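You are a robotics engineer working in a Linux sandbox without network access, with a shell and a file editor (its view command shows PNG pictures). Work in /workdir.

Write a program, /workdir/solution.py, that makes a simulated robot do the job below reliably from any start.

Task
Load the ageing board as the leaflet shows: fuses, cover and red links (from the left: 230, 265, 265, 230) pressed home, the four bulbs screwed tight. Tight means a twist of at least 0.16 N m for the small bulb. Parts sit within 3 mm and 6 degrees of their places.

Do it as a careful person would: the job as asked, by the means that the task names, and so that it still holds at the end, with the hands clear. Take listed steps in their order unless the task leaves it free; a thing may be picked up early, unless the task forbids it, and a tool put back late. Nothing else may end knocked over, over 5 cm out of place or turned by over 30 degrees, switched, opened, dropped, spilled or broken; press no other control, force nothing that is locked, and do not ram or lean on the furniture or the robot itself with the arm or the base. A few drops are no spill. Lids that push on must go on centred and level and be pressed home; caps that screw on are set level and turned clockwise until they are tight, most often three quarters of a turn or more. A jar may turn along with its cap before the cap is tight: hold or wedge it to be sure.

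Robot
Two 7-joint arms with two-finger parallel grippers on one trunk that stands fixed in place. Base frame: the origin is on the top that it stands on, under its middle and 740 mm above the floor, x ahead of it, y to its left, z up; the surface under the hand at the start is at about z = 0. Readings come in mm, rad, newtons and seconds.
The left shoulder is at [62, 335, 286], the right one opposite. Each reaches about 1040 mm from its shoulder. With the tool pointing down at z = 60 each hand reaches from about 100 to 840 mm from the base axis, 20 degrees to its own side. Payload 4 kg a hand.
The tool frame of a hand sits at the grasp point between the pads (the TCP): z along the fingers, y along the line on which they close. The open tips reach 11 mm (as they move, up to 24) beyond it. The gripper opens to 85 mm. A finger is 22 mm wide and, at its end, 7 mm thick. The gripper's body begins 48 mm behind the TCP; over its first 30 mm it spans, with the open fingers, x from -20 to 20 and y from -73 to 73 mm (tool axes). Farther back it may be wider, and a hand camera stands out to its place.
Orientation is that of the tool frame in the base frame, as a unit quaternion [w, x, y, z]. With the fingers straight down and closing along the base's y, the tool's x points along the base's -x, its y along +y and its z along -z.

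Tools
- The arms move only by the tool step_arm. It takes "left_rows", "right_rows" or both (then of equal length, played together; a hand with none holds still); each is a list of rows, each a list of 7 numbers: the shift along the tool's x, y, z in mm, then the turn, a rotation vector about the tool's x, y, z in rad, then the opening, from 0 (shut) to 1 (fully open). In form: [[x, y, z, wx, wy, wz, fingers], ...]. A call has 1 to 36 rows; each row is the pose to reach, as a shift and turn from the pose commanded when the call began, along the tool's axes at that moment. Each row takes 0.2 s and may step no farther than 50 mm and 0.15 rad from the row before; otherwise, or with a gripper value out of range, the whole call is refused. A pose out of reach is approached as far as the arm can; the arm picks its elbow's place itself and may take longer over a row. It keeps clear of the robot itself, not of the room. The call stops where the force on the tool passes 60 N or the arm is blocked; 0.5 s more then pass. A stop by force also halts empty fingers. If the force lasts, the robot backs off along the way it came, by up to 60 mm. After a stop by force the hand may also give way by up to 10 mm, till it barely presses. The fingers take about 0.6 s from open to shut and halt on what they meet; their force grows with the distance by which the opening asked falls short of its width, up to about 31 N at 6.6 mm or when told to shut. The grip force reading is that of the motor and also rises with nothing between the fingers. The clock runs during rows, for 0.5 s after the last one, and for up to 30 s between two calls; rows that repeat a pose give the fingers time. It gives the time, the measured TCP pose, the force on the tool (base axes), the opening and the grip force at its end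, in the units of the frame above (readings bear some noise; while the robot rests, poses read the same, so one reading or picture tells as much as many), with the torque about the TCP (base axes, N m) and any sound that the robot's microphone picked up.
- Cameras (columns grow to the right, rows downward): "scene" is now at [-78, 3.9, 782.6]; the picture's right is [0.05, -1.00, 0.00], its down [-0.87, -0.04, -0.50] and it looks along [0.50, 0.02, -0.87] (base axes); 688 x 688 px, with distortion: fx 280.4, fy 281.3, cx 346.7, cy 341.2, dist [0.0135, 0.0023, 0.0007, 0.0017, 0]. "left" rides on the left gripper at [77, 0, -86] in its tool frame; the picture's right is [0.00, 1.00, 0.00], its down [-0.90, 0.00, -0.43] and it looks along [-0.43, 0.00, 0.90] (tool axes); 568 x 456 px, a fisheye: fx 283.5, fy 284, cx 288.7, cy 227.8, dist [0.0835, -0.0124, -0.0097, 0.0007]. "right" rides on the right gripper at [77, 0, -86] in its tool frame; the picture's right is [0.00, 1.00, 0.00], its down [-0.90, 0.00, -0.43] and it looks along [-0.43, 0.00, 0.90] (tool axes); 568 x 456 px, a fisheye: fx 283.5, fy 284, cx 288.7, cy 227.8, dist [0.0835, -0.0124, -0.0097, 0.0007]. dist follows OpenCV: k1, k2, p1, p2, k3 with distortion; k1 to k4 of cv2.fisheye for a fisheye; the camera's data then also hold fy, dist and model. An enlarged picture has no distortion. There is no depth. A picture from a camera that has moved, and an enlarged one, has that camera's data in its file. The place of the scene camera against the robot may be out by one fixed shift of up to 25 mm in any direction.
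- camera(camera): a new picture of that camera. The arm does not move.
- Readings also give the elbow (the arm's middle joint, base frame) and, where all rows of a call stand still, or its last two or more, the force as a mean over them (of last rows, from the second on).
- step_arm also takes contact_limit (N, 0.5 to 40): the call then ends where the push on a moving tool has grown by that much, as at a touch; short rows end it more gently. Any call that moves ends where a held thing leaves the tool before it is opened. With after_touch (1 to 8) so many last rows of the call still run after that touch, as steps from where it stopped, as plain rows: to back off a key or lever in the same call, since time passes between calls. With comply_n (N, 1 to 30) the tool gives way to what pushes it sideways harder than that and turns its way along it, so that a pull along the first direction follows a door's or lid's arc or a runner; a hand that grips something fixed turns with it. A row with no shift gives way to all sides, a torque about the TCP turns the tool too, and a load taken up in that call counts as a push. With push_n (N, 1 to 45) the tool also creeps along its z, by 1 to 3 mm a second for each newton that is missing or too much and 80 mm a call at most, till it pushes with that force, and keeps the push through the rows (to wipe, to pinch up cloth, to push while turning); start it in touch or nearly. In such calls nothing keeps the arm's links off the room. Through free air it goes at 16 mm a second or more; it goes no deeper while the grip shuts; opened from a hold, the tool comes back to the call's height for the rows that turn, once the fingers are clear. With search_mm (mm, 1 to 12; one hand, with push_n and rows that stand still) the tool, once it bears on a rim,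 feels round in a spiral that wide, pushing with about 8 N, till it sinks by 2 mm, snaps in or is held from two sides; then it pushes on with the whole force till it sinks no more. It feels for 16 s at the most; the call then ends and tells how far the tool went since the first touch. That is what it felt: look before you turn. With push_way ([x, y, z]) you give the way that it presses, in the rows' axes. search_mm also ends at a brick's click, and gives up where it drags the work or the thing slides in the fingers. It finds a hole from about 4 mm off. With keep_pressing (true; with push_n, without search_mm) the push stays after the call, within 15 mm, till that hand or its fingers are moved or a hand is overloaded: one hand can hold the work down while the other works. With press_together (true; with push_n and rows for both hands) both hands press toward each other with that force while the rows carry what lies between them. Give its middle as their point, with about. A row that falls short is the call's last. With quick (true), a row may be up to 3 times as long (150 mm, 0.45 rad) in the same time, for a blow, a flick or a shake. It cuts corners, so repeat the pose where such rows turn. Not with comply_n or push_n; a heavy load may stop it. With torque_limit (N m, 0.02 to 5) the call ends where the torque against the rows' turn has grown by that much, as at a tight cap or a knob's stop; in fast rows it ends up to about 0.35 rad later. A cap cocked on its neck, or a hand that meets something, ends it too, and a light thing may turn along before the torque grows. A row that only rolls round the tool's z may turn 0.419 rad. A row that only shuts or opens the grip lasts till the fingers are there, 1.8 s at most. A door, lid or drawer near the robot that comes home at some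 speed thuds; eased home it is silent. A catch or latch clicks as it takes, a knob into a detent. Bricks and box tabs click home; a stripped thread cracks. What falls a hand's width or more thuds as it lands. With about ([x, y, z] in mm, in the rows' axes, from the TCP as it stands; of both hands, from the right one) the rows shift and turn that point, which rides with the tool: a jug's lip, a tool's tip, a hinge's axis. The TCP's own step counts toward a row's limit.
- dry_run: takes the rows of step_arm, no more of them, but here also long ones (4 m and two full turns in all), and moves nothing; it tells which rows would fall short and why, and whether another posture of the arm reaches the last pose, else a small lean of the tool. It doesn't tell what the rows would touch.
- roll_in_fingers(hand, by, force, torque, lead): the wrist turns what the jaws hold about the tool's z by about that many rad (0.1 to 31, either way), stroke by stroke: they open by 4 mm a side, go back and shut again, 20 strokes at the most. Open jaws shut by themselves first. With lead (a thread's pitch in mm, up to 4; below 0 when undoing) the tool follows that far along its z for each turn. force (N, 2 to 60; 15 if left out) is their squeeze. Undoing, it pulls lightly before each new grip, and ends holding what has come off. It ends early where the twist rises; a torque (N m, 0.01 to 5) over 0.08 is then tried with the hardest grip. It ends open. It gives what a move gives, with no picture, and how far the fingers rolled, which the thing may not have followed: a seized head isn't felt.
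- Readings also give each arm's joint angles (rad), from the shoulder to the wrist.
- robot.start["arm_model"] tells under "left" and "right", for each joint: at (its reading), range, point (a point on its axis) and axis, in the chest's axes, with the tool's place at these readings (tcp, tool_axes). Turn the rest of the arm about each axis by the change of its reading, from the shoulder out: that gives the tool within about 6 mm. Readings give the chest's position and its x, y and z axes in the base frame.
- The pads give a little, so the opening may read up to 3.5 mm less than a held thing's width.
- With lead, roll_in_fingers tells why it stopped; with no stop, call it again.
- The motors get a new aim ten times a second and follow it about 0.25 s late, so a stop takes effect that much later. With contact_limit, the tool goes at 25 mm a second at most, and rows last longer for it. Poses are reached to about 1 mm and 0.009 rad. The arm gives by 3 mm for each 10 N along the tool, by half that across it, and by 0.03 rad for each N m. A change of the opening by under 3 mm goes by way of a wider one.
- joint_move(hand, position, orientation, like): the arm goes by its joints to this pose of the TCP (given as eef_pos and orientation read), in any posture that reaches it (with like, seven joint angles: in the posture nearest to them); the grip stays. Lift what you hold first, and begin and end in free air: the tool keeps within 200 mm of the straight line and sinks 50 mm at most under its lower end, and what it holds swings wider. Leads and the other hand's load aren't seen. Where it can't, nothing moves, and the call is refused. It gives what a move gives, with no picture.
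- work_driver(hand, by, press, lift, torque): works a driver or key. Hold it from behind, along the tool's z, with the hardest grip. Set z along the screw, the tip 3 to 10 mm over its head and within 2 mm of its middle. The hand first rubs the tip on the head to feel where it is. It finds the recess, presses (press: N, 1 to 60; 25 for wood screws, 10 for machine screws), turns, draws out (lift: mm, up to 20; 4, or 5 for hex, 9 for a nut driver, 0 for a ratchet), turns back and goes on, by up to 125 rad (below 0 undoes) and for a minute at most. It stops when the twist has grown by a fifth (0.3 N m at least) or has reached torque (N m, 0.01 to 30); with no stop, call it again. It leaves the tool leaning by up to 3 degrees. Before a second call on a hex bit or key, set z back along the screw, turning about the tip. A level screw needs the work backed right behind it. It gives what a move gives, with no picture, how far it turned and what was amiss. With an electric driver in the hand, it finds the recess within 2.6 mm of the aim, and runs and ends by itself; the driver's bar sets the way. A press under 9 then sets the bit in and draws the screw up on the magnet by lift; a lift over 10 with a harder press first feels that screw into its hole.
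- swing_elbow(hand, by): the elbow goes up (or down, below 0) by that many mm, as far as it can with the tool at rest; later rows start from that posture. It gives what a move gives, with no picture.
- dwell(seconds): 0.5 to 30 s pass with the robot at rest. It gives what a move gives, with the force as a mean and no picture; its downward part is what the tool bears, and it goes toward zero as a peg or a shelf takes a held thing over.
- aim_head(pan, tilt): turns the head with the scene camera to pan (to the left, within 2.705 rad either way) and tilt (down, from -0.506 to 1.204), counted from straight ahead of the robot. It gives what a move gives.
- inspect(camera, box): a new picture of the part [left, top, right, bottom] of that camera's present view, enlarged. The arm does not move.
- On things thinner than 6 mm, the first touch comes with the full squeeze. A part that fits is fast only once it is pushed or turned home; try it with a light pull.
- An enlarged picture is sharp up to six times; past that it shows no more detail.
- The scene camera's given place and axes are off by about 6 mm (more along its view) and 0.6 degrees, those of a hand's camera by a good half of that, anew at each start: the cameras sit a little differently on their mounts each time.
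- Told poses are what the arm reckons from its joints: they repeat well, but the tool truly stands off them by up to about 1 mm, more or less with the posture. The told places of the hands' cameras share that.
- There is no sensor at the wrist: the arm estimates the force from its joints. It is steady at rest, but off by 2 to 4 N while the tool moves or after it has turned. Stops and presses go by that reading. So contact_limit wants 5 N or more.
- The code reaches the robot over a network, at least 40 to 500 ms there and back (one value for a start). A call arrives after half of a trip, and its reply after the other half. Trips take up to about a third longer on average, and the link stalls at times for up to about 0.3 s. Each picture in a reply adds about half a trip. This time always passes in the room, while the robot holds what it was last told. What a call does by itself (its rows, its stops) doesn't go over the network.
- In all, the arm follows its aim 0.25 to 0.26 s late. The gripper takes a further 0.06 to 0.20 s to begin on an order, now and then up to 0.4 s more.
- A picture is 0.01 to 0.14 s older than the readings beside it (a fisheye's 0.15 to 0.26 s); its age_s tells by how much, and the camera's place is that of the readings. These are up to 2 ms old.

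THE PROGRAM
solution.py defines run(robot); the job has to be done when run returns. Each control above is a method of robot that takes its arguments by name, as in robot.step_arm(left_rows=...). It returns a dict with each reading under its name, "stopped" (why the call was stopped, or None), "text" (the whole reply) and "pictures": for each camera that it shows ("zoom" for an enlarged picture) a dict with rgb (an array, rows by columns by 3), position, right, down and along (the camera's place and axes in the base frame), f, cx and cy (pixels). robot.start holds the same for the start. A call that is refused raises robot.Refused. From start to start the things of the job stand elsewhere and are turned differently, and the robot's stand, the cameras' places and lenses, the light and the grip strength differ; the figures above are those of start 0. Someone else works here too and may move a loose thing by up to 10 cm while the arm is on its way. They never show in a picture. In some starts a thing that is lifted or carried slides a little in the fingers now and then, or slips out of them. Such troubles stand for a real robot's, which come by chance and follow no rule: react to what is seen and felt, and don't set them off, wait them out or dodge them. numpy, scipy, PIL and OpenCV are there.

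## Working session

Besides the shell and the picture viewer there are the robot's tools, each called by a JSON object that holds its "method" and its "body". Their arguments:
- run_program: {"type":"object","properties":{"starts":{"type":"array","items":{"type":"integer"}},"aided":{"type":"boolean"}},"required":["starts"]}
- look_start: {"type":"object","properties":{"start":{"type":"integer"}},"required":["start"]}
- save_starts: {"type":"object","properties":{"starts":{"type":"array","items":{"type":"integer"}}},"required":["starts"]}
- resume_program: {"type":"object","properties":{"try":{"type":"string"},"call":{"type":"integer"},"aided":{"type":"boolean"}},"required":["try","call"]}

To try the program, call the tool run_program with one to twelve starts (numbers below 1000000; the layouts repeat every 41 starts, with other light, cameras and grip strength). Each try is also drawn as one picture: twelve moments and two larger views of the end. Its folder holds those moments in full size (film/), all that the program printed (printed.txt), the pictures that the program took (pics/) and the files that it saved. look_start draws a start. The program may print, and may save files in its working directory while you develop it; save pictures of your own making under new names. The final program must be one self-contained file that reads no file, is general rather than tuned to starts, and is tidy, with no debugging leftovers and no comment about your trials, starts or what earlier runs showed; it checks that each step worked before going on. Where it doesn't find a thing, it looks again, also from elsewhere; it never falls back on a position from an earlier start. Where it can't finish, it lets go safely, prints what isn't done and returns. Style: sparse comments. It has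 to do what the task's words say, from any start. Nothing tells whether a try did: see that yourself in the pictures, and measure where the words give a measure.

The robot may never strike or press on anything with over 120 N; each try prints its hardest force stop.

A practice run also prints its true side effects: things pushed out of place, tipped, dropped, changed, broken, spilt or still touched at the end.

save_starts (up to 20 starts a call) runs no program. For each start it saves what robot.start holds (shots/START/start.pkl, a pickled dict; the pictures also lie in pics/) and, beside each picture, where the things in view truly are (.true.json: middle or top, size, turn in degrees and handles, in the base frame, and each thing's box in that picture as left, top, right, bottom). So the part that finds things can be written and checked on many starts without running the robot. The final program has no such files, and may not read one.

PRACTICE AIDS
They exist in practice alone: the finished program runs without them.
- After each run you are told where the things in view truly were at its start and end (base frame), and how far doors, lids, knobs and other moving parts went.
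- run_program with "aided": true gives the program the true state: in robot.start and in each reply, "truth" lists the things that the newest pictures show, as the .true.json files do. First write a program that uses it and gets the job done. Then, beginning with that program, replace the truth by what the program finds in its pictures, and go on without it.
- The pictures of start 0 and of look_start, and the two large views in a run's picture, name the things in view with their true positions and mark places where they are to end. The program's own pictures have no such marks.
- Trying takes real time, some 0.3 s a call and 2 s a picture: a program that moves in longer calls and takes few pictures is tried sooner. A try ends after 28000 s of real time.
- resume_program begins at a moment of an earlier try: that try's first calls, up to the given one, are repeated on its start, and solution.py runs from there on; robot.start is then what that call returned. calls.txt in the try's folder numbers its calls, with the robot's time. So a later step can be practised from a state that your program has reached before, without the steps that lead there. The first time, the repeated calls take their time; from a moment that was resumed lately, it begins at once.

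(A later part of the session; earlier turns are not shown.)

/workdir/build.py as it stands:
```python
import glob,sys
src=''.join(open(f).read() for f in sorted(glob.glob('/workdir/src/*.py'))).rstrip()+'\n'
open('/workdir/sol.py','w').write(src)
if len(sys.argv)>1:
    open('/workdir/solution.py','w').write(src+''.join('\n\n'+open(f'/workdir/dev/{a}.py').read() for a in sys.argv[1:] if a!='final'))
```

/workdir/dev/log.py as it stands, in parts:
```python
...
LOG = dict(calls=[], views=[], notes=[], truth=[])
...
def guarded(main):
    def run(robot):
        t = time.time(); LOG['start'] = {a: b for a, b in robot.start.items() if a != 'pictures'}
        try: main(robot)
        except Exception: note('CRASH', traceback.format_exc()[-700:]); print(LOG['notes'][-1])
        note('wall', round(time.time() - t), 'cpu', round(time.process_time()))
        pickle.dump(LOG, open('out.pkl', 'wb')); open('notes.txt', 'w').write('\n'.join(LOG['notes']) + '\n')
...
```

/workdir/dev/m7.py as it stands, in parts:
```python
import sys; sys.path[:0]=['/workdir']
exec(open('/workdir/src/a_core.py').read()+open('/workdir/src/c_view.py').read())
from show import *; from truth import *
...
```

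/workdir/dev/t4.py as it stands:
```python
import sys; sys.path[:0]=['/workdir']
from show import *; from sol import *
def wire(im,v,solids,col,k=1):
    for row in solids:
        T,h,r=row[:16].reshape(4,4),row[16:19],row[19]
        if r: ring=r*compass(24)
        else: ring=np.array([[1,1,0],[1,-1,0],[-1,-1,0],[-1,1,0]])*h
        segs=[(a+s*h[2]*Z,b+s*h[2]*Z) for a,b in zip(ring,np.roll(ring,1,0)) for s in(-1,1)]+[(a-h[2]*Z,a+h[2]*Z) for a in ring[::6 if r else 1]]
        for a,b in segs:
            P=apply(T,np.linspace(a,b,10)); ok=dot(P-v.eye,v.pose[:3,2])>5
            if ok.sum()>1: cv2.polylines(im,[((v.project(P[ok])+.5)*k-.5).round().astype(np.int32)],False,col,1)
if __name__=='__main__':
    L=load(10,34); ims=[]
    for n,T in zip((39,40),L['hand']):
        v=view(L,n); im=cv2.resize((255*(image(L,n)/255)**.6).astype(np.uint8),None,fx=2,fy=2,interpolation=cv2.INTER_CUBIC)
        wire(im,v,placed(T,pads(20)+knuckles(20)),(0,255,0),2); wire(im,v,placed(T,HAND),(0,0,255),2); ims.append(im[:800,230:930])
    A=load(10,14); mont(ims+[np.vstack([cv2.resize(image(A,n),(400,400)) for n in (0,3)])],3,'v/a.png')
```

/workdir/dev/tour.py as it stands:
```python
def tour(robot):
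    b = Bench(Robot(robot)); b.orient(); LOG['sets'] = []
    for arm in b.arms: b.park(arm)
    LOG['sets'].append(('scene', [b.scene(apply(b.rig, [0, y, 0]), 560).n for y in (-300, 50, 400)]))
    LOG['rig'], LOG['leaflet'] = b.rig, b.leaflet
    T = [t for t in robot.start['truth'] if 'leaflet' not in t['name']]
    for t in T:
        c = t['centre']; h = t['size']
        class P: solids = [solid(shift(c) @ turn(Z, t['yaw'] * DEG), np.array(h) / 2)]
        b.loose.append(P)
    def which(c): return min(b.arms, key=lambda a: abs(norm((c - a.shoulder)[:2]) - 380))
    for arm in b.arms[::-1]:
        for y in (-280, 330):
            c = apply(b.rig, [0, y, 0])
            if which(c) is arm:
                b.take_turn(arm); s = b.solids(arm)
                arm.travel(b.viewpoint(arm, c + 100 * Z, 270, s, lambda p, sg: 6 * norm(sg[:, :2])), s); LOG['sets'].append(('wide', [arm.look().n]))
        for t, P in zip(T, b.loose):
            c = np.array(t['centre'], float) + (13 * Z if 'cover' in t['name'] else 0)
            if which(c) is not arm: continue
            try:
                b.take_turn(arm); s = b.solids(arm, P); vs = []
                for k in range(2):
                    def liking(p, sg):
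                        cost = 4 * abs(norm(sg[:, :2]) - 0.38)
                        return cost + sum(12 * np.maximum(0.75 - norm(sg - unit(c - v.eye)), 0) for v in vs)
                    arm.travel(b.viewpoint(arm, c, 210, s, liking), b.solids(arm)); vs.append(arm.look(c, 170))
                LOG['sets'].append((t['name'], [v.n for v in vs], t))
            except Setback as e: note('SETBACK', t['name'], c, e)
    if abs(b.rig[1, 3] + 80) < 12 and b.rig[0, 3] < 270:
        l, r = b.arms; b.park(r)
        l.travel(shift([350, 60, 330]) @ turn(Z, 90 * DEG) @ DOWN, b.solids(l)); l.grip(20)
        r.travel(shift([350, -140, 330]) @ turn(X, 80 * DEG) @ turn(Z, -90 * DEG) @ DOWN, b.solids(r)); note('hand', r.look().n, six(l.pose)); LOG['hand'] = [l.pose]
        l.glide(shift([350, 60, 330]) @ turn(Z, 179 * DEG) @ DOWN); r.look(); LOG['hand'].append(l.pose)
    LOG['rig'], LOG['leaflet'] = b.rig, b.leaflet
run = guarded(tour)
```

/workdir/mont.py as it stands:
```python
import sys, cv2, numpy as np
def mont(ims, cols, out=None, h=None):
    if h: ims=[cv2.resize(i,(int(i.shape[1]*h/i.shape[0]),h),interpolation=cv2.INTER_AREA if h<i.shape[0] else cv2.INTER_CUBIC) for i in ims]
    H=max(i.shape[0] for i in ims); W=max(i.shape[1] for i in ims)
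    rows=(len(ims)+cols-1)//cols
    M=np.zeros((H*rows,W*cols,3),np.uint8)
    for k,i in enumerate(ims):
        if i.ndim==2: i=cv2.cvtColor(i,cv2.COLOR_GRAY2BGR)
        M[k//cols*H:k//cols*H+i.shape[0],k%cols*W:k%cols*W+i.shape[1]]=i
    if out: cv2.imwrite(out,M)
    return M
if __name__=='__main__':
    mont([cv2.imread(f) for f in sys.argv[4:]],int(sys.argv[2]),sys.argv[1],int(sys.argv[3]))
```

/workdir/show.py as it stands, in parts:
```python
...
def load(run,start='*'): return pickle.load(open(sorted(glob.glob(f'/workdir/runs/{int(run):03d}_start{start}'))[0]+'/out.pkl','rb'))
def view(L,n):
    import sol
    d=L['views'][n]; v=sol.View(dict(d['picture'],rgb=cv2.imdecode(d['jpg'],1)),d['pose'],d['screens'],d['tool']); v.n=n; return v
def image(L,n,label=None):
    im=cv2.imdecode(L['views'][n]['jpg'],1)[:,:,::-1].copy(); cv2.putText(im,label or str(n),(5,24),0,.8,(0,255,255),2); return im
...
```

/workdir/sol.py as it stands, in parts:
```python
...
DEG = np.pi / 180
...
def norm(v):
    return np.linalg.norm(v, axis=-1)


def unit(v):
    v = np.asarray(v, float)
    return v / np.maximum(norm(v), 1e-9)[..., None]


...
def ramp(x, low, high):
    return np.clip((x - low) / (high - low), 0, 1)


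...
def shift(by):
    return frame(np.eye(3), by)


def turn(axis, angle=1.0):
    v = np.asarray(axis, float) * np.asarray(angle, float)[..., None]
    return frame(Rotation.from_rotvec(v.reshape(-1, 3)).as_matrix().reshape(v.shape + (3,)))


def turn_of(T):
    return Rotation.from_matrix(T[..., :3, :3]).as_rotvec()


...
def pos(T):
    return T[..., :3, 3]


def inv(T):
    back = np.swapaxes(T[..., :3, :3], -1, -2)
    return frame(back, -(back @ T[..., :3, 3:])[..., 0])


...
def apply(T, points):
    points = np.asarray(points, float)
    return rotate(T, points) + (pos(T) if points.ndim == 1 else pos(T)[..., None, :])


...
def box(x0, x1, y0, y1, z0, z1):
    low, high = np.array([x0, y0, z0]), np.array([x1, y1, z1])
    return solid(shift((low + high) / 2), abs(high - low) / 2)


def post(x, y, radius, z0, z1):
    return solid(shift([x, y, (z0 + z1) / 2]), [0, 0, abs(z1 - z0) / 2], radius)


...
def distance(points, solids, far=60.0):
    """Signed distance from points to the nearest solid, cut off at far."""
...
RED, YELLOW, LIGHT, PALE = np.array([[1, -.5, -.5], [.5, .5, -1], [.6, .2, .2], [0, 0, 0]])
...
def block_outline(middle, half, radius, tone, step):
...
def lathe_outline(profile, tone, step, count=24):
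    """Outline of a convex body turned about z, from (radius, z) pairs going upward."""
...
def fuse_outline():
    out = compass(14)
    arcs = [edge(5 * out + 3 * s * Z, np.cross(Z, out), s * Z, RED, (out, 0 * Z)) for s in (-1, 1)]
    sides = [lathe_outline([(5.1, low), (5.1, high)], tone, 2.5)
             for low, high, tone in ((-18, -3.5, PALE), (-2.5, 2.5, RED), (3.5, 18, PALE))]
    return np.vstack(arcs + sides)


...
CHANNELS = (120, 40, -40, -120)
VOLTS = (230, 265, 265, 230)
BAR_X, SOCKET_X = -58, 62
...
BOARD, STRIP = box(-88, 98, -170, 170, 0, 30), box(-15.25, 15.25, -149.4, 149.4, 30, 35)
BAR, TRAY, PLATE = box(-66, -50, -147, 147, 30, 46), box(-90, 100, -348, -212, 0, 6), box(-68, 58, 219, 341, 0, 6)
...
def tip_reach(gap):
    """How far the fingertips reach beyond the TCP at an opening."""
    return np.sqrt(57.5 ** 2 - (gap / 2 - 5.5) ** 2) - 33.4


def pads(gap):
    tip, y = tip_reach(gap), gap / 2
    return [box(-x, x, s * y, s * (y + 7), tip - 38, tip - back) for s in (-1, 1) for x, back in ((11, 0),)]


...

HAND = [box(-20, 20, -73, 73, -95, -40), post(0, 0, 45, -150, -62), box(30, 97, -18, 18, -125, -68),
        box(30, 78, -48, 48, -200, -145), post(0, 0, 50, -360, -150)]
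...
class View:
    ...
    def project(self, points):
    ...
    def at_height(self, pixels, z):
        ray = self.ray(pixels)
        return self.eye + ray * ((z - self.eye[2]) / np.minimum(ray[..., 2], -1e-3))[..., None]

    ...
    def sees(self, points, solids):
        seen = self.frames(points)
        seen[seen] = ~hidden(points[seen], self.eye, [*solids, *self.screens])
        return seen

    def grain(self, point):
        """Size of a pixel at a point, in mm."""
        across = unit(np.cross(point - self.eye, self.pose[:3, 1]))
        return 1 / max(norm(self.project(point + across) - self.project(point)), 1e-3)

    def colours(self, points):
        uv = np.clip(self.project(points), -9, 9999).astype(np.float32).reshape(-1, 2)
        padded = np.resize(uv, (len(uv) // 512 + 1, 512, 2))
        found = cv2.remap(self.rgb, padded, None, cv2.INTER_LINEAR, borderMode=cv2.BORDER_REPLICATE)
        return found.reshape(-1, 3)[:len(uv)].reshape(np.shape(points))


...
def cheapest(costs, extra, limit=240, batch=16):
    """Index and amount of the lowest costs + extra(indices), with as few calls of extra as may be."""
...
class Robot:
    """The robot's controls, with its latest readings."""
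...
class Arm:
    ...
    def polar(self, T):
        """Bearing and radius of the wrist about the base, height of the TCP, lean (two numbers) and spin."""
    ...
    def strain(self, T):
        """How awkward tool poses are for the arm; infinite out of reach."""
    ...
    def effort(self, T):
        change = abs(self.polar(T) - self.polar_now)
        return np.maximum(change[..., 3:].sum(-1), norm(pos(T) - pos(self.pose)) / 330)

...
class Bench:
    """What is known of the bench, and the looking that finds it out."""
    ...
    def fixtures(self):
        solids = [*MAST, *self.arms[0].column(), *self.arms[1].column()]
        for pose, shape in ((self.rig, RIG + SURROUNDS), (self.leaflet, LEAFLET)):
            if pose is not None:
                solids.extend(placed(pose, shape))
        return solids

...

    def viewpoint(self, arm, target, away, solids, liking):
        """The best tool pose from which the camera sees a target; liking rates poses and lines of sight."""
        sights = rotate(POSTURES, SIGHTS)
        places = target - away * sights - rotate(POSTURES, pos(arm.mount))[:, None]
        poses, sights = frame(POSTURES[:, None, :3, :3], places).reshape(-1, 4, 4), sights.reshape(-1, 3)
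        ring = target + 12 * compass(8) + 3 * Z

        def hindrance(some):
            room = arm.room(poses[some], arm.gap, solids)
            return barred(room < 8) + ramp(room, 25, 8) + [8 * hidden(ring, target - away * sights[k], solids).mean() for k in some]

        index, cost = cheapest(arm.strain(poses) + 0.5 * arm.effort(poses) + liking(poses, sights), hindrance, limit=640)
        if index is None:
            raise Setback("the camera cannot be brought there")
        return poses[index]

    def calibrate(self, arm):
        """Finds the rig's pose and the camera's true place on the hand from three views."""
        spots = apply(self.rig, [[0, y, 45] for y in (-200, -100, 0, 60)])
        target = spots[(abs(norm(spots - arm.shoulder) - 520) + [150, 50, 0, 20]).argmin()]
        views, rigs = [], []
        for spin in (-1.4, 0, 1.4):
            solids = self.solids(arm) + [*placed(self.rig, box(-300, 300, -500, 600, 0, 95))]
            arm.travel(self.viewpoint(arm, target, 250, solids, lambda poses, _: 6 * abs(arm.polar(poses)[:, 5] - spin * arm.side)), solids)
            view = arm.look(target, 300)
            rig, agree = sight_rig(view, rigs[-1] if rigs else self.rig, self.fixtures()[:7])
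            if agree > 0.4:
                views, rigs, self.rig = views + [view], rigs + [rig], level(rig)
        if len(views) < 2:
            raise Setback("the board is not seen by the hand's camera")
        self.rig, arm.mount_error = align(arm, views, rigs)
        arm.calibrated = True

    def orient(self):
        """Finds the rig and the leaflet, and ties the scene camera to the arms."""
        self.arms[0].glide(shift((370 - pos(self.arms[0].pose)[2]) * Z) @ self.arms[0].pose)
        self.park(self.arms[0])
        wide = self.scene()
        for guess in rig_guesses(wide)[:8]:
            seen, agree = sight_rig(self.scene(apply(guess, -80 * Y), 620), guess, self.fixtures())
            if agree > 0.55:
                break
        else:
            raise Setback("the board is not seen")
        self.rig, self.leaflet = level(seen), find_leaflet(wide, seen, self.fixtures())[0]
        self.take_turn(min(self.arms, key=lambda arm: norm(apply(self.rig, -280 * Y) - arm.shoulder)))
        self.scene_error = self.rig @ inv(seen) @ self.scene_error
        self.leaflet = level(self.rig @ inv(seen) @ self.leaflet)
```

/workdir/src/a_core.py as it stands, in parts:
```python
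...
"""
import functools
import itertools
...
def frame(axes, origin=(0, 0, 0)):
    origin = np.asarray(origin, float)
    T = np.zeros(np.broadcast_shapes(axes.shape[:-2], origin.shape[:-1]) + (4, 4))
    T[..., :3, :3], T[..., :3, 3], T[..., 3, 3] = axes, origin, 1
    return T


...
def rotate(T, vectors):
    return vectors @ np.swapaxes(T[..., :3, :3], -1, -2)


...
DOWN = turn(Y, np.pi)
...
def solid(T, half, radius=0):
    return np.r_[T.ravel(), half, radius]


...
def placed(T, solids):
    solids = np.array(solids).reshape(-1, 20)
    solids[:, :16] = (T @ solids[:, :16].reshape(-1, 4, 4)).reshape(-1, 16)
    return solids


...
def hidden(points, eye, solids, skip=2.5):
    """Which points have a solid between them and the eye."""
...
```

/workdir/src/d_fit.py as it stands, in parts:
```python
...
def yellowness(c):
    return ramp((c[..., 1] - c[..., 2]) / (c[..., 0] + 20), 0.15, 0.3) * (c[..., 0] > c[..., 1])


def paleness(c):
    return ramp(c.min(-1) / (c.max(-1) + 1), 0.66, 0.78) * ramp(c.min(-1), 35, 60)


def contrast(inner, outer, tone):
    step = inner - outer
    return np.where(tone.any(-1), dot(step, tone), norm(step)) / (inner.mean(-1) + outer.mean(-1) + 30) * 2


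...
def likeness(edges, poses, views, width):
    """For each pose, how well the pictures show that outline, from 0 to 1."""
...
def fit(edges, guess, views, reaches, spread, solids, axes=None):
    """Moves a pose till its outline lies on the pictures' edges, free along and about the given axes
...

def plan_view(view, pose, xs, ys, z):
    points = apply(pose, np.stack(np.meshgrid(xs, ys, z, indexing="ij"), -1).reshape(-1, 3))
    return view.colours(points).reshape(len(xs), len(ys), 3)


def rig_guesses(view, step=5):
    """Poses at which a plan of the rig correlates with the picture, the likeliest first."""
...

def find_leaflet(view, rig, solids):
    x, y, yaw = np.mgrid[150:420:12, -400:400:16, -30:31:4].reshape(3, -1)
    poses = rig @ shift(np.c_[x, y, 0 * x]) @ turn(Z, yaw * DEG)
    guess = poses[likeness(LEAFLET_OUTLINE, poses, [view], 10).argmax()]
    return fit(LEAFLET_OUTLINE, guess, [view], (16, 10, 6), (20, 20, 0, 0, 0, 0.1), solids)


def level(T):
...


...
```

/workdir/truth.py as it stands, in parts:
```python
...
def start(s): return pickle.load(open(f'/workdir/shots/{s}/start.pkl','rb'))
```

View /workdir/v/a.png

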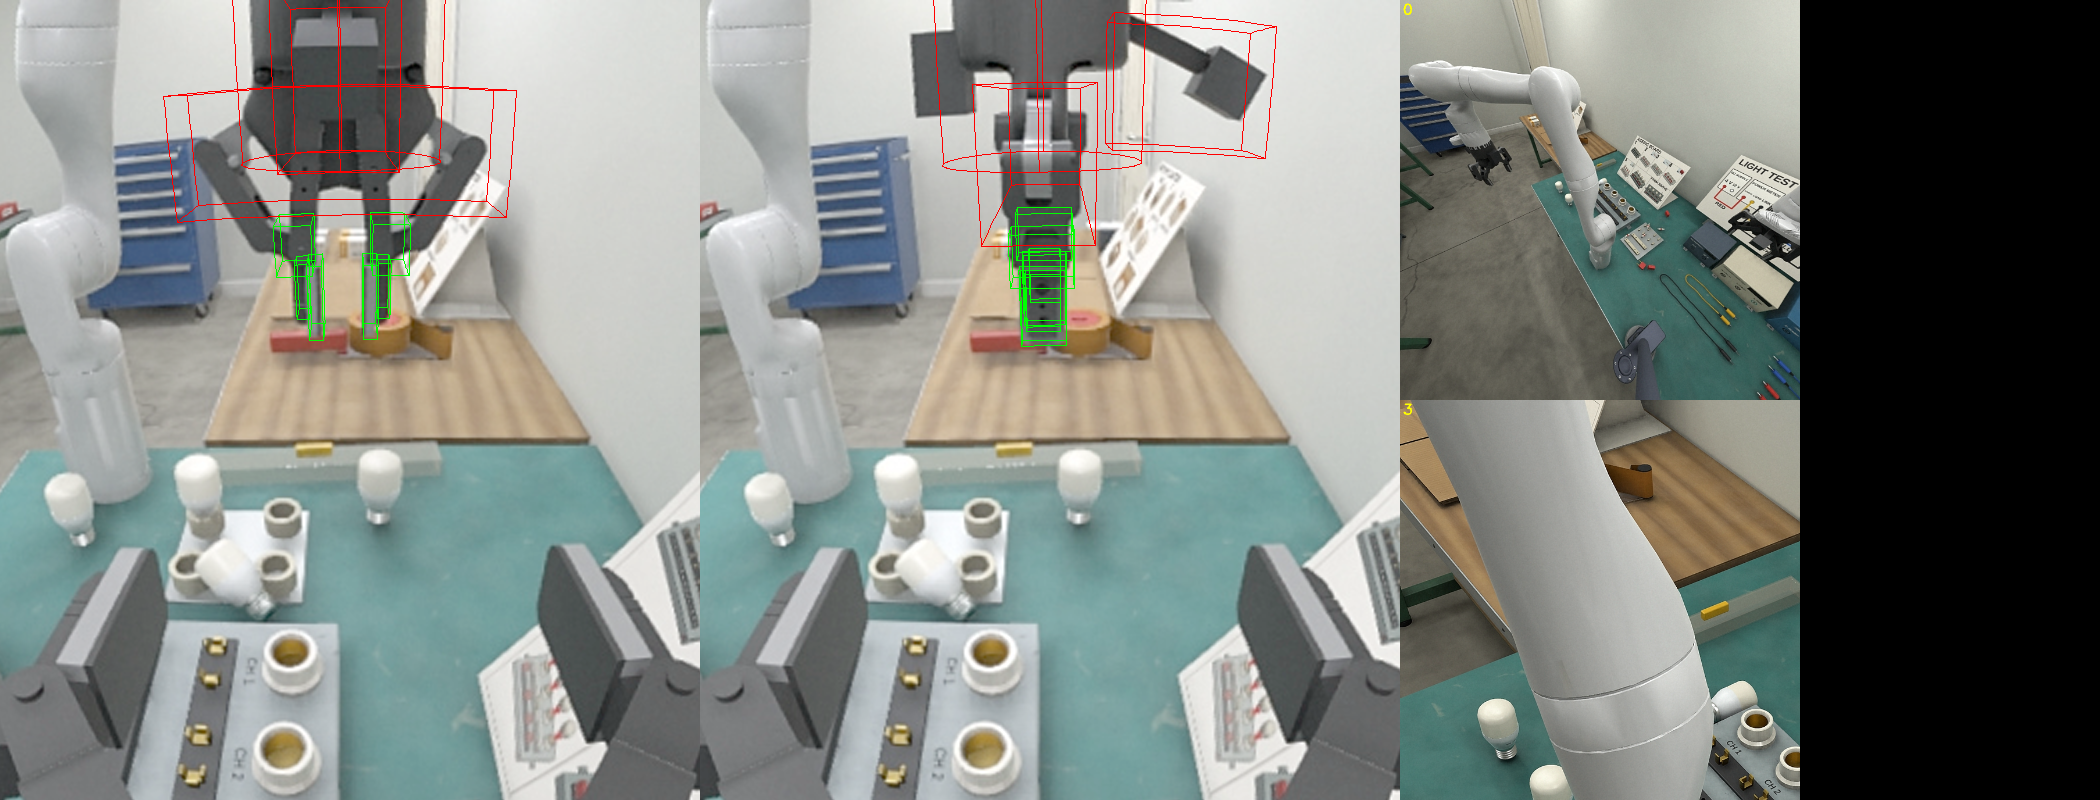

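```bash
cd /workdir && python3 - <<'E'
p='/workdir/src/b_models.py'; s=open(p).read()
s=s.replace("box(30, 97, -18, 18, -125, -68),","box(-58, 97, -18, 18, -125, -68),")
s=s.replace("return [box(-x, x, s * y, s * (y + 7), tip - 38, tip - back) for s in (-1, 1) for x, back in ((11, 0),)]","return [box(-11, 11, s * y, s * (y + 7), tip - 38, tip) for s in (-1, 1)]")
open(p,'w').write(s)
p='/workdir/src/d_fit.py'; s=open(p).read()
a=s.index("def plan_view"); b=s.index("def find_leaflet")
s=s[:a]+'''def rig_guesses(view, screens, step=6, cells=145):
    """Poses at which a plan of the rig correlates with the picture, the likeliest first."""
    around, ticks = view.at_height(view.middle, 0), step * np.arange(-cells, cells + 1)
    ground = around + np.stack(np.meshgrid(ticks, ticks, 38, indexing="ij"), -1).reshape(-1, 3)
    red, green, _ = view.colours(ground).T
    plan = np.float32([ramp(red, 0, np.percentile(red, 90)), 0.5 * ramp((green - red) / (green + red + 10), 0.1, 0.2)]).T
    plan[~view.sees(ground, screens)] = 0.4, 0.15
    plan = cv2.GaussianBlur(plan.reshape(len(ticks), -1, 2), (0, 0), 1)
    points = np.mgrid[-130:141:step, -385:221:step, 38:39][..., 0].transpose(1, 2, 0)
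    rims, bores = ([post(SOCKET_X, y, radius, 0, 61) for y in CHANNELS] for radius in (21, 13))
    layers = [([TRAY], 5, 0.7), ([BOARD], 1, 0.5), ([BOARD], 29, 0.6), ([STRIP, BAR], 34, 0.2), ([BAR], 45, 0.2),
              (rims, 38, 1), (rims, 60, 1), (bores, 60, 0.4)]
    guesses = []
    for yaw in range(-180, 180, 4):
        pose, pattern = shift(around) @ turn(Z, yaw * DEG), np.full((*points.shape[:2], 2), (0.25, 0.5), np.float32)
        eye = apply(inv(pose), view.eye)
        for solids, z, shade in layers:
            pattern[distance(points + (z - 38) * eye / eye[2], solids, 1) < 0] = shade, 0
        turned = cv2.warpAffine(plan, cv2.getRotationMatrix2D((cells, cells), -yaw, 1), plan.shape[:2])
        scores = cv2.matchTemplate(turned, cv2.GaussianBlur(pattern, (0, 0), 1), cv2.TM_CCOEFF_NORMED)
        for _ in range(3):
            _, score, _, (j, i) = cv2.minMaxLoc(scores)
            cv2.circle(scores, (j, i), 10, -1, -1)
            offset = [ticks[i], ticks[j], 38] - points[0, 0]
            guesses.append((score + 0.1 * np.cos(yaw * DEG) - norm(offset) / 5000, pose @ shift(offset)))
    poses = [pose for _, pose in sorted(guesses, key=lambda guess: -guess[0])]
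    return [pose for k, pose in enumerate(poses[:60]) if all(norm(pos(pose) - pos(other)) > 25 for other in poses[:k])]


'''+s[b:]
open(p,'w').write(s)
p='/workdir/src/g_bench.py'; s=open(p).read()
s=s.replace("rig_guesses(wide)","rig_guesses(wide, self.fixtures())")
s=s.replace('''    def viewpoint(self, arm, target, away, solids, liking):
        """The best tool pose from which the camera sees a target; liking rates poses and lines of sight."""
''','''    def viewpoint(self, arm, target, away, solids, earlier=(), slant=0.38, spin=None):
        """The best tool pose from which the camera sees a target, from another side than in the earlier views."""
''')
s=s.replace('''        index, cost = cheapest(arm.strain(poses) + 0.5 * arm.effort(poses) + liking(poses, sights), hindrance, limit=640)
''','''        costs = arm.strain(poses) + 0.5 * arm.effort(poses) + 4 * abs(norm(sights[:, :2]) - slant)
        costs += sum(12 * np.maximum(0.72 - norm(sights - unit(target - view.eye)), 0) for view in earlier)
        if spin is not None:
            costs += 6 * abs(arm.polar(poses)[:, 5] - spin)
        index, _ = cheapest(costs, hindrance, limit=640)
''')
s=s.replace("solids, lambda poses, _: 6 * abs(arm.polar(poses)[:, 5] - spin * arm.side)), solids)","solids, views, spin=spin * arm.side), solids)")
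open(p,'w').write(s)
p='/workdir/dev/tour.py'; s=open(p).read()
s=s.replace("if 'leaflet' not in t['name']]","if any(w in t['name'] for w in ('fuse', 'link', 'bulb'))]")
s=s.replace("270, s, lambda p, sg: 6 * norm(sg[:, :2]))","270, s, slant=0)").replace("s, liking)","s, vs)")
a=s.index("    if abs(b.rig[1, 3]"); s=s[:a]+"run = guarded(tour)\n"
open(p,'w').write(s)
p='/workdir/dev/log.py'; s=open(p).read()
s=s.replace("; print(LOG['notes'][-1])","")
open(p,'w').write(s)
E
python3 build.py log tour; cat > dev/t1.py <<'E'
import sys,time; sys.path[:0]=['/workdir']
from sol import *; from truth import *; from show import *
class R: start=start(2)
F=Bench(Robot(R)).fixtures()
for r,s in ((9,14),(10,14),(10,6),(10,38),(10,24),(10,12)):
    t=time.time(); print([pos(g)[:2].round().tolist() for g in rig_guesses(view(load(r,s),0),F)[:4]],time.time()-t)
v=view(load(10,12),0); v.pose=turn(Z,.7)@v.pose; g=rig_guesses(v,[])[0]; print(pos(turn(Z,-.7)@g),turn_of(g))
E
python3 dev/t1.py
```

```text
[[305.0, 589.0], [317.0, 660.0], [305.0, 764.0], [327.0, 798.0]] 1.1589770317077637
[[305.0, 589.0], [316.0, 648.0], [311.0, 764.0], [-139.0, 799.0]] 1.173410415649414
[[238.0, 519.0], [183.0, 515.0], [-200.0, 669.0], [-200.0, 741.0]] 1.093979835510254
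[[302.0, 395.0], [282.0, 563.0], [307.0, 328.0], [238.0, 384.0]] 1.1329073905944824
[[260.0, 239.0], [247.0, 415.0], [258.0, 300.0], [231.0, 477.0]] 1.111083984375
[[259.0, -68.0], [250.0, 108.0], [-191.0, -446.0], [275.0, -244.0]] 1.2326767444610596
[258.69 -67.48   0.  ] [0.  0.  0.7]
```

```bash
cd /workdir && python3 -c "
from show import *
ims=[]
for r,s,want in ((10,25,lambda t:'link' in t['name'] and t['centre'][2]!=19),(10,24,lambda t:t['centre'][2] in(15,23)),(10,34,lambda t:t['centre'][2] in(30,49)),(10,31,lambda t:t['centre'][2] in(40,) or t['centre'][0]==305),(10,16,lambda t:t['centre'][2] in(17,))):
    L=load(r,s)
    for e in L['sets']:
        if len(e)>2 and want(e[2]): ims+=[image(L,n,f'{s}:{n}') for n in e[1]]
mont(ims,6,'v/a.png',330)"
```

```text
(no output)
```

View /workdir/v/a.png

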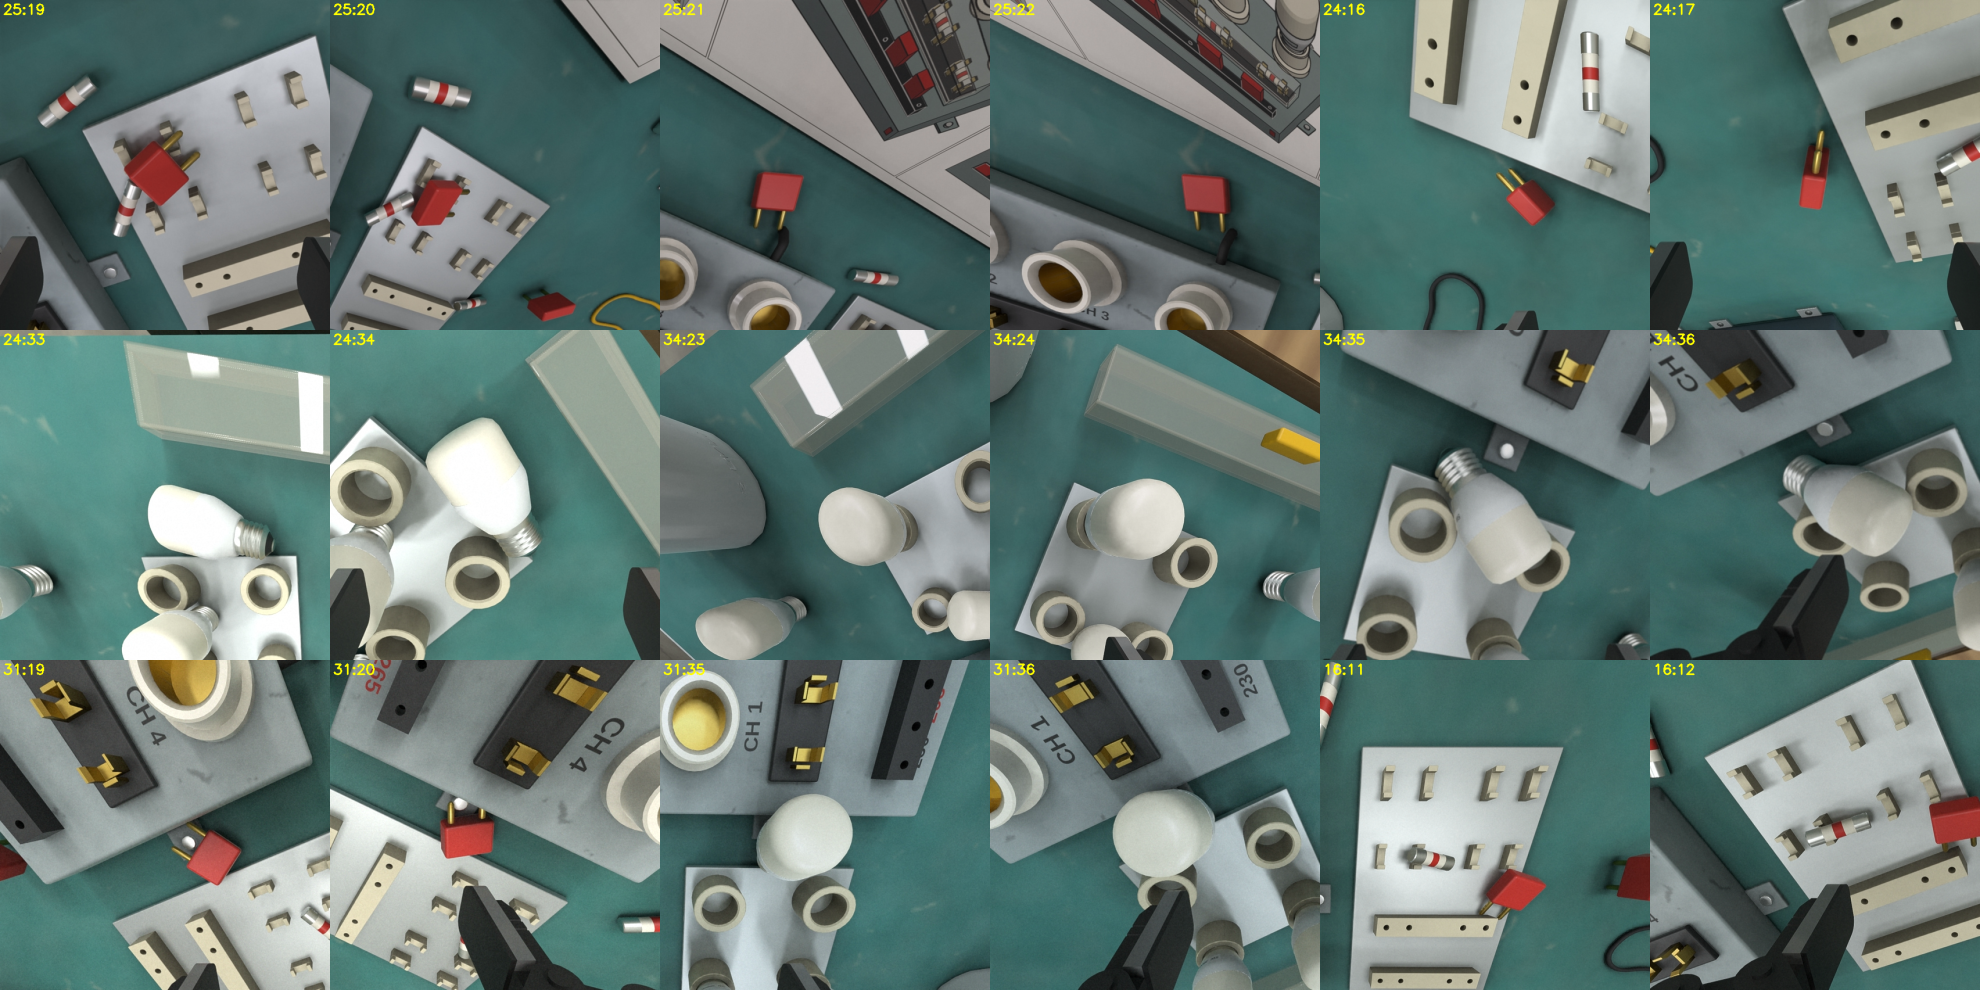

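```bash
cd /workdir && cat > src/e_parts.py <<'E'
# ---------------------------------------------------------------- parts

def turns(axis, degrees):
    return turn(axis, np.array(degrees) * DEG)


def pairs(A, B):
    return (A[:, None] @ B).reshape(-1, 4, 4)


def both_ways(*values):
    return sorted({sign * value for value in values for sign in (-1, 1)})


Grip = collections.namedtuple("Grip", "tool width cost seats")


def grips(width, yaw, pitches, offsets, depths, cost=0, steepest=90):
    """Tool poses in a part's frame. The part's origin lies offset from the middle of the pads and depth
    from their tips; grips pitched more than steepest only serve to put the part down elsewhere."""
    return [Grip(turn(Z, way * DEG) @ DOWN @ turn(Y, pitch * DEG) @ shift([offset, 0, depth - tip_reach(width)]), width,
                 cost + (offset / 7) ** 2 + 4 * (1 - depth / depths[0]) ** 2, abs(pitch) <= steepest)
            for way, pitch, offset, depth in itertools.product((yaw, yaw + 180), both_ways(*pitches), both_ways(*offsets), depths)]


# A part's frame is at the middle of its coloured piece, with the rig's axes once the part is seated.

class Fuse:
    name, colour, girth = "fuse", staticmethod(redness), (1.5, 4.6)
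    outline = np.concatenate([rotate(turn(X, 90 * DEG), fuse_outline()[:, :3]), fuse_outline()[:, 3:4],
                              rotate(turn(X, 90 * DEG), fuse_outline()[:, 4:])], 1)
    solids = [solid(turn(X, 90 * DEG), [0, 0, 19], 5.15)]
    rests = shift(5.2 * Z) @ turns(X, [0])
    seats = [[0, y, 46] for y in CHANNELS]


class Cover:
    name, colour, girth = "cover", staticmethod(yellowness), (3.6, 11)
    outline = block_outline([0, 0, 0], [5, 22, 7], 2.3, YELLOW, 3)
    solids = [box(-5, 5, -22, 22, -7, 7), box(-19, 19, -153, 153, -33, -7)]
    rests = shift(33 * Z) @ turns(X, [0])
    seats = [[0, 0, 65]]


class Link:
    name, colour, girth = "link", staticmethod(redness), (4.2, 17)
    outline = block_outline([0, 0, 0], [6.5, 15, 12], 1.8, RED, 3)
    solids = [box(-6.5, 6.5, -15, 15, -12, 12), post(0, -9.5, 2, -26, -12), post(0, 9.5, 2, -26, -12)]
    rests = np.array([shift(26 * Z), shift(6.5 * Z) @ turn(Y, 90 * DEG), shift(15 * Z) @ turn(X, 90 * DEG)])
    seats = [[BAR_X, y + {230: 9.5, 265: -9.5}[volts], 58.3] for y, volts in zip(CHANNELS, VOLTS)]


class Bulb:
    name, colour, girth = "bulb", staticmethod(plainness), (11, 28)
    outline = np.vstack([lathe_outline([(15, -35), (22.5, -14), (22.5, 14), (21.3, 18.5), (18, 22), (12, 23.8), (0, 24)], PALE, 5),
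                         lathe_outline([(13, -52), (13, -37)], PALE, 5)])
    solids = [post(0, 0, 22.5, -18, 24), post(0, 0, 19, -30, -18), post(0, 0, 13.3, -61, -30)]
    rests = np.array([shift(61 * Z), shift(50 * Z) @ turn(X, 40 * DEG), shift(24 * Z) @ turn(X, 80 * DEG)])
    seats = [[SOCKET_X, y, 99.5] for y in CHANNELS]


class Part:
    def __init__(self, kind, pose, agree=1.0):
        self.kind, self.pose, self.agree = kind, pose, agree

    @property
    def solids(self):
        return placed(self.pose, self.kind.solids)


def spots(kind, view):
    """Middles of patches that have a kind's colour and about its width."""
    depth = cv2.distanceTransform(np.uint8(kind.colour(view.rgb) > 0.5), cv2.DIST_L2, 5)
    for _ in range(150):
        _, radius, _, pixel = cv2.minMaxLoc(depth)
        if radius < 1.3:
            break
        cv2.circle(depth, pixel, int(1.8 * radius + 1), 0, -1)
        if kind.girth[0] < radius * view.grain(view.at_height(np.array(pixel), pos(kind.rests)[:, 2].mean())) < kind.girth[1]:
            yield np.array(pixel)


def search(kind, views, view, pixel):
    """The pose near a pixel's ray that looks most like the kind, bred from its ways of resting."""
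    random, trust = np.random.default_rng(0), 1 if len(views) > 1 else 0.3
    poses = pairs(pairs(shift(np.outer([0, 6, 12][:len(views) + 1], Z)), turns(Z, range(0, 360, 15))), kind.rests)
    poses[:, :3, 3] = view.at_height(pixel, pos(poses)[:, 2])
    size = np.mean(kind.girth)
    for scale in (1, 1, 0.7, 0.5, 0.3, 0.15):
        scores = likeness(kind.outline, poses, views, 0.6 + 0.15 * size * scale)
        best = poses[np.argsort(-scores)[:int(40 * scale)]]
        if scores.max() < 0.55 - 0.3 * scale:
            return None
        poses = np.resize(best, (500, 4, 4))
        change = random.normal(size=(500, 6)) * [1, 1, trust, trust, trust, 1] * scale * np.linspace(0, 1, 500)[:, None]
        poses = frame((turn(0.3 * change[:, 3:]) @ poses)[:, :3, :3], pos(poses) + (1 + 0.25 * size) * change[:, :3])
    return best[0]


def measure(kind, guess, views, solids):
    """Fits a part to its views, upright where it nearly is."""
    trust = 1 if len(views) > 1 else 0.3
    pose, agree = fit(kind.outline, guess, views, (3, 2, 1.2), [3, 3, 3 * trust, 0.1 * trust, 0.1 * trust, 0.1], solids)
    if kind is Link:
        pose = max((pose, pose @ turn(Y, np.pi)), key=lambda way: pin_evidence(way, views, solids))
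    if kind is Fuse:
        pose = frame(np.c_[unit(np.cross(pose[:3, 1], Z)), pose[:3, 1], unit(Z - pose[2, 1] * pose[:3, 1])], pos(pose))
    if pose[2, 2] > np.cos(2.5 * DEG):
        pose, agree = fit(kind.outline, frame(level(pose)[:3, :3], pos(pose)), views, (1.2,), [3, 3, 3 * trust, 0, 0, 0.1], solids)
    return Part(kind, pose, np.nan_to_num(agree, nan=0.4).mean())


def pin_evidence(pose, views, solids):
    pins = apply(pose, [[0, y, z] for y in (-9.5, 9.5) for z in range(-24, -13)])
    brass = np.mean([yellowness(view.colours(pins)) for view in views])
    return brass + 0.6 * pose[2, 2] ** 3 + 0.3 * min(distance(pins, solids).min(), 0)


def detect(views, kinds, solids, wanted):
    """The parts that views of one place show, where wanted says so."""
    parts = []
    for kind, view in itertools.product(kinds, views):
        for pixel in spots(kind, view):
            point = view.at_height(pixel, pos(kind.rests)[:, 2].mean())
            taken = [s for part in parts for s in part.solids]
            if not wanted(point) or hidden(view.at_height(pixel[None], 0), view.eye, taken)[0] or not view.sees(view.at_height(pixel[None], 65), solids)[0]:
                continue
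            guess = search(kind, views, view, pixel)
            part = guess is not None and measure(kind, guess, views, solids + taken)
            if part and part.agree > 0.5 and distance(pos(part.pose), solids + taken) > 0.6 * kind.girth[0]:
                parts.append(part)
    return parts


E
python3 - <<'E'
p='/workdir/src/a_core.py'; s=open(p).read()
s=s.replace("import functools","import collections\nimport functools"); open(p,'w').write(s)
p='/workdir/src/d_fit.py'; s=open(p).read()
s=s.replace('''def contrast(inner''','''def plainness(picture):
    """Pale, and free of edges."""
    soft, kernel = cv2.GaussianBlur(picture, (0, 0), 1), np.ones((3, 3), np.uint8)
    rough = norm(cv2.morphologyEx(soft, cv2.MORPH_GRADIENT, kernel)) / (soft.mean(-1) + 20)
    return paleness(soft) * (rough < 0.12)


def contrast(inner''')
open(p,'w').write(s)
E
python3 build.py log tour
cat > dev/t5.py <<'E'
import os; os.environ['OMP_NUM_THREADS']=os.environ['OPENBLAS_NUM_THREADS']='1'
import sys,time; sys.path[:0]=['/workdir','/workdir/dev']
from show import *; from sol import *; from truth import start
from t4 import wire
cv2.setNumThreads(1)
class R: start=start(2)
def kind_of(n): return Cover if 'cover' in n else Fuse if 'fuse' in n else Link if 'link' in n else Bulb if 'bulb' in n else None
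MID={Fuse:0,Cover:-13,Link:-7,Bulb:-18.5}
def mid(p): return apply(p.pose,MID[p.kind]*Z)
def draw(L,v,parts,label):
    im=image(L,v.n,label)
    for p in parts:
        for u in v.project(outline(p.kind.outline,p.pose[None],v.eye)[1]): cv2.circle(im,tuple(u.round().astype(int).tolist()),2,(255,0,255),-1)
        if p.kind is Link: wire(im,v,p.solids[1:],(255,255,0))
    return im
def one(a):
    L=load(*a.split(':')); b=Bench(Robot(R)); b.rig,b.leaflet=L['rig'],L['leaflet']; out=[]; ims=[]; st=[]
    T=[t for t in L['start']['truth'] if kind_of(t['name'])]; found=set()
    for e in L['sets']:
        if (len(e)>2)!=(MODE=='close'): continue
        if len(e)>2 and ONLY and ONLY not in e[0]: continue
        for vs in ([[view(L,n) for n in e[1]]] if len(e)>2 else [[view(L,n)] for n in e[1]]):
            t0=time.time(); bad=False
            if len(e)>2: want=lambda p: norm((p-e[2]['centre'])[:2])<75
            else: want=lambda p: (abs(apply(inv(b.rig),p)[:2]-[0,20])<[380,560]).all()
            P=detect(vs,(Link,Fuse,Cover,Bulb),b.fixtures(),want); dt=time.time()-t0; hit=False
            for p in P:
                t=min((t for t in T if kind_of(t['name']) is p.kind),key=lambda t:norm(mid(p)-t['centre'])); d=mid(p)-t['centre']
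                if norm(d)>(3 if len(e)>2 else 25): out.append(f"{a} v{vs[0].n} FALSE {p.kind.name} {p.agree:.2f} {d.round()}"); bad=True
                elif len(e)==2: found.add(T.index(t)); st.append((p.kind.name,*d,p.agree,dt))
                elif t==e[2]: hit=True; st.append((p.kind.name,*d,p.agree,dt))
            if len(e)>2 and not hit: out.append(f"{a} v{vs[0].n} MISS {e[0]} {e[2]['centre']}"); bad=True
            if bad: ims+=[draw(L,v,P,f'{a} {v.n}') for v in vs]
    if MODE!='close': out+=[f"{a} MISS {t['name']} {t['centre']}" for i,t in enumerate(T) if i not in found]
    return out,ims,st
if __name__=='__main__':
    import multiprocessing as mp
    MODE,_,ONLY=sys.argv[1].partition(':'); rs=mp.Pool(2).map(one,sys.argv[2:],1)
    print('\n'.join(sum((r[0] for r in rs),[])[:40])); ims=sum((r[1] for r in rs),[]); st=sum((r[2] for r in rs),[])
    for k in sorted({s[0] for s in st}):
        A=np.array([s[1:] for s in st if s[0]==k]); print(k,len(A),'mean',A.mean(0),'sd',A[:,:3].std(0),'agree',np.sort(A[:,3])[:5])
    if ims: mont(ims[:18],6,'v/a.png',330)
E
time python3 dev/t5.py close 9:2 9:20 10:24 10:25 10:31 10:34
```

```text
9:2 v13 FALSE bulb 0.55 [ 284. -269.   -6.]
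9:2 v25 FALSE link 0.93 [ 2. -1. -5.]
9:2 v25 MISS red link plug [149.0, -222.0, 19.0]
9:2 v29 FALSE link 0.74 [-5. -1.  9.]
9:2 v29 MISS red link plug [133.0, -149.0, 19.0]
9:2 v37 FALSE cover 0.61 [ 8. -0.  0.]
9:2 v37 MISS clear fuse cover [461.0, 439.0, 20.0]
9:20 v37 FALSE cover 0.51 [12.  4. -1.]
9:20 v37 MISS clear fuse cover [365.0, 441.0, 20.0]
10:24 v27 FALSE link 0.71 [-0. -7.  9.]
10:24 v27 MISS red link plug [363.0, 156.0, 19.0]
10:24 v37 FALSE cover 0.66 [-7. -0. -3.]
10:24 v37 MISS clear fuse cover [366.0, 647.0, 20.0]
10:25 v37 FALSE cover 0.57 [11.  1. -1.]
10:25 v37 MISS clear fuse cover [385.0, 397.0, 20.0]
10:31 v33 FALSE bulb 0.56 [ -4.   9. -21.]
10:31 v35 FALSE bulb 0.51 [ 44. -43.  10.]
10:31 v37 FALSE cover 0.51 [14. -1. -1.]
10:31 v37 MISS clear fuse cover [417.0, 390.0, 20.0]
10:34 v17 FALSE link 0.61 [ 3. -9.  4.]
10:34 v17 FALSE bulb 0.52 [  67. -348.    0.]
10:34 v17 MISS red link plug [359.0, -222.0, 19.0]
10:34 v37 FALSE cover 0.57 [11.  1. -1.]
10:34 v37 MISS clear fuse cover [312.0, 345.0, 20.0]
bulb 24 mean [ 0.19 -0.05 -1.16  0.87  1.61] sd [0.43 0.77 0.6 ] agree [0.79 0.8  0.8  0.8  0.8 ]
fuse 24 mean [-0.32  0.06 -1.54  0.88  1.63] sd [0.54 0.62 0.49] agree [0.75 0.76 0.8  0.8  0.82]
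link 20 mean [-0.48 -0.15 -0.94  0.94  1.4 ] sd [0.77 0.64 1.02] agree [0.59 0.72 0.74 0.91 0.94]
real	0m58.154s
user	1m49.038s
sys	0m2.867s
```

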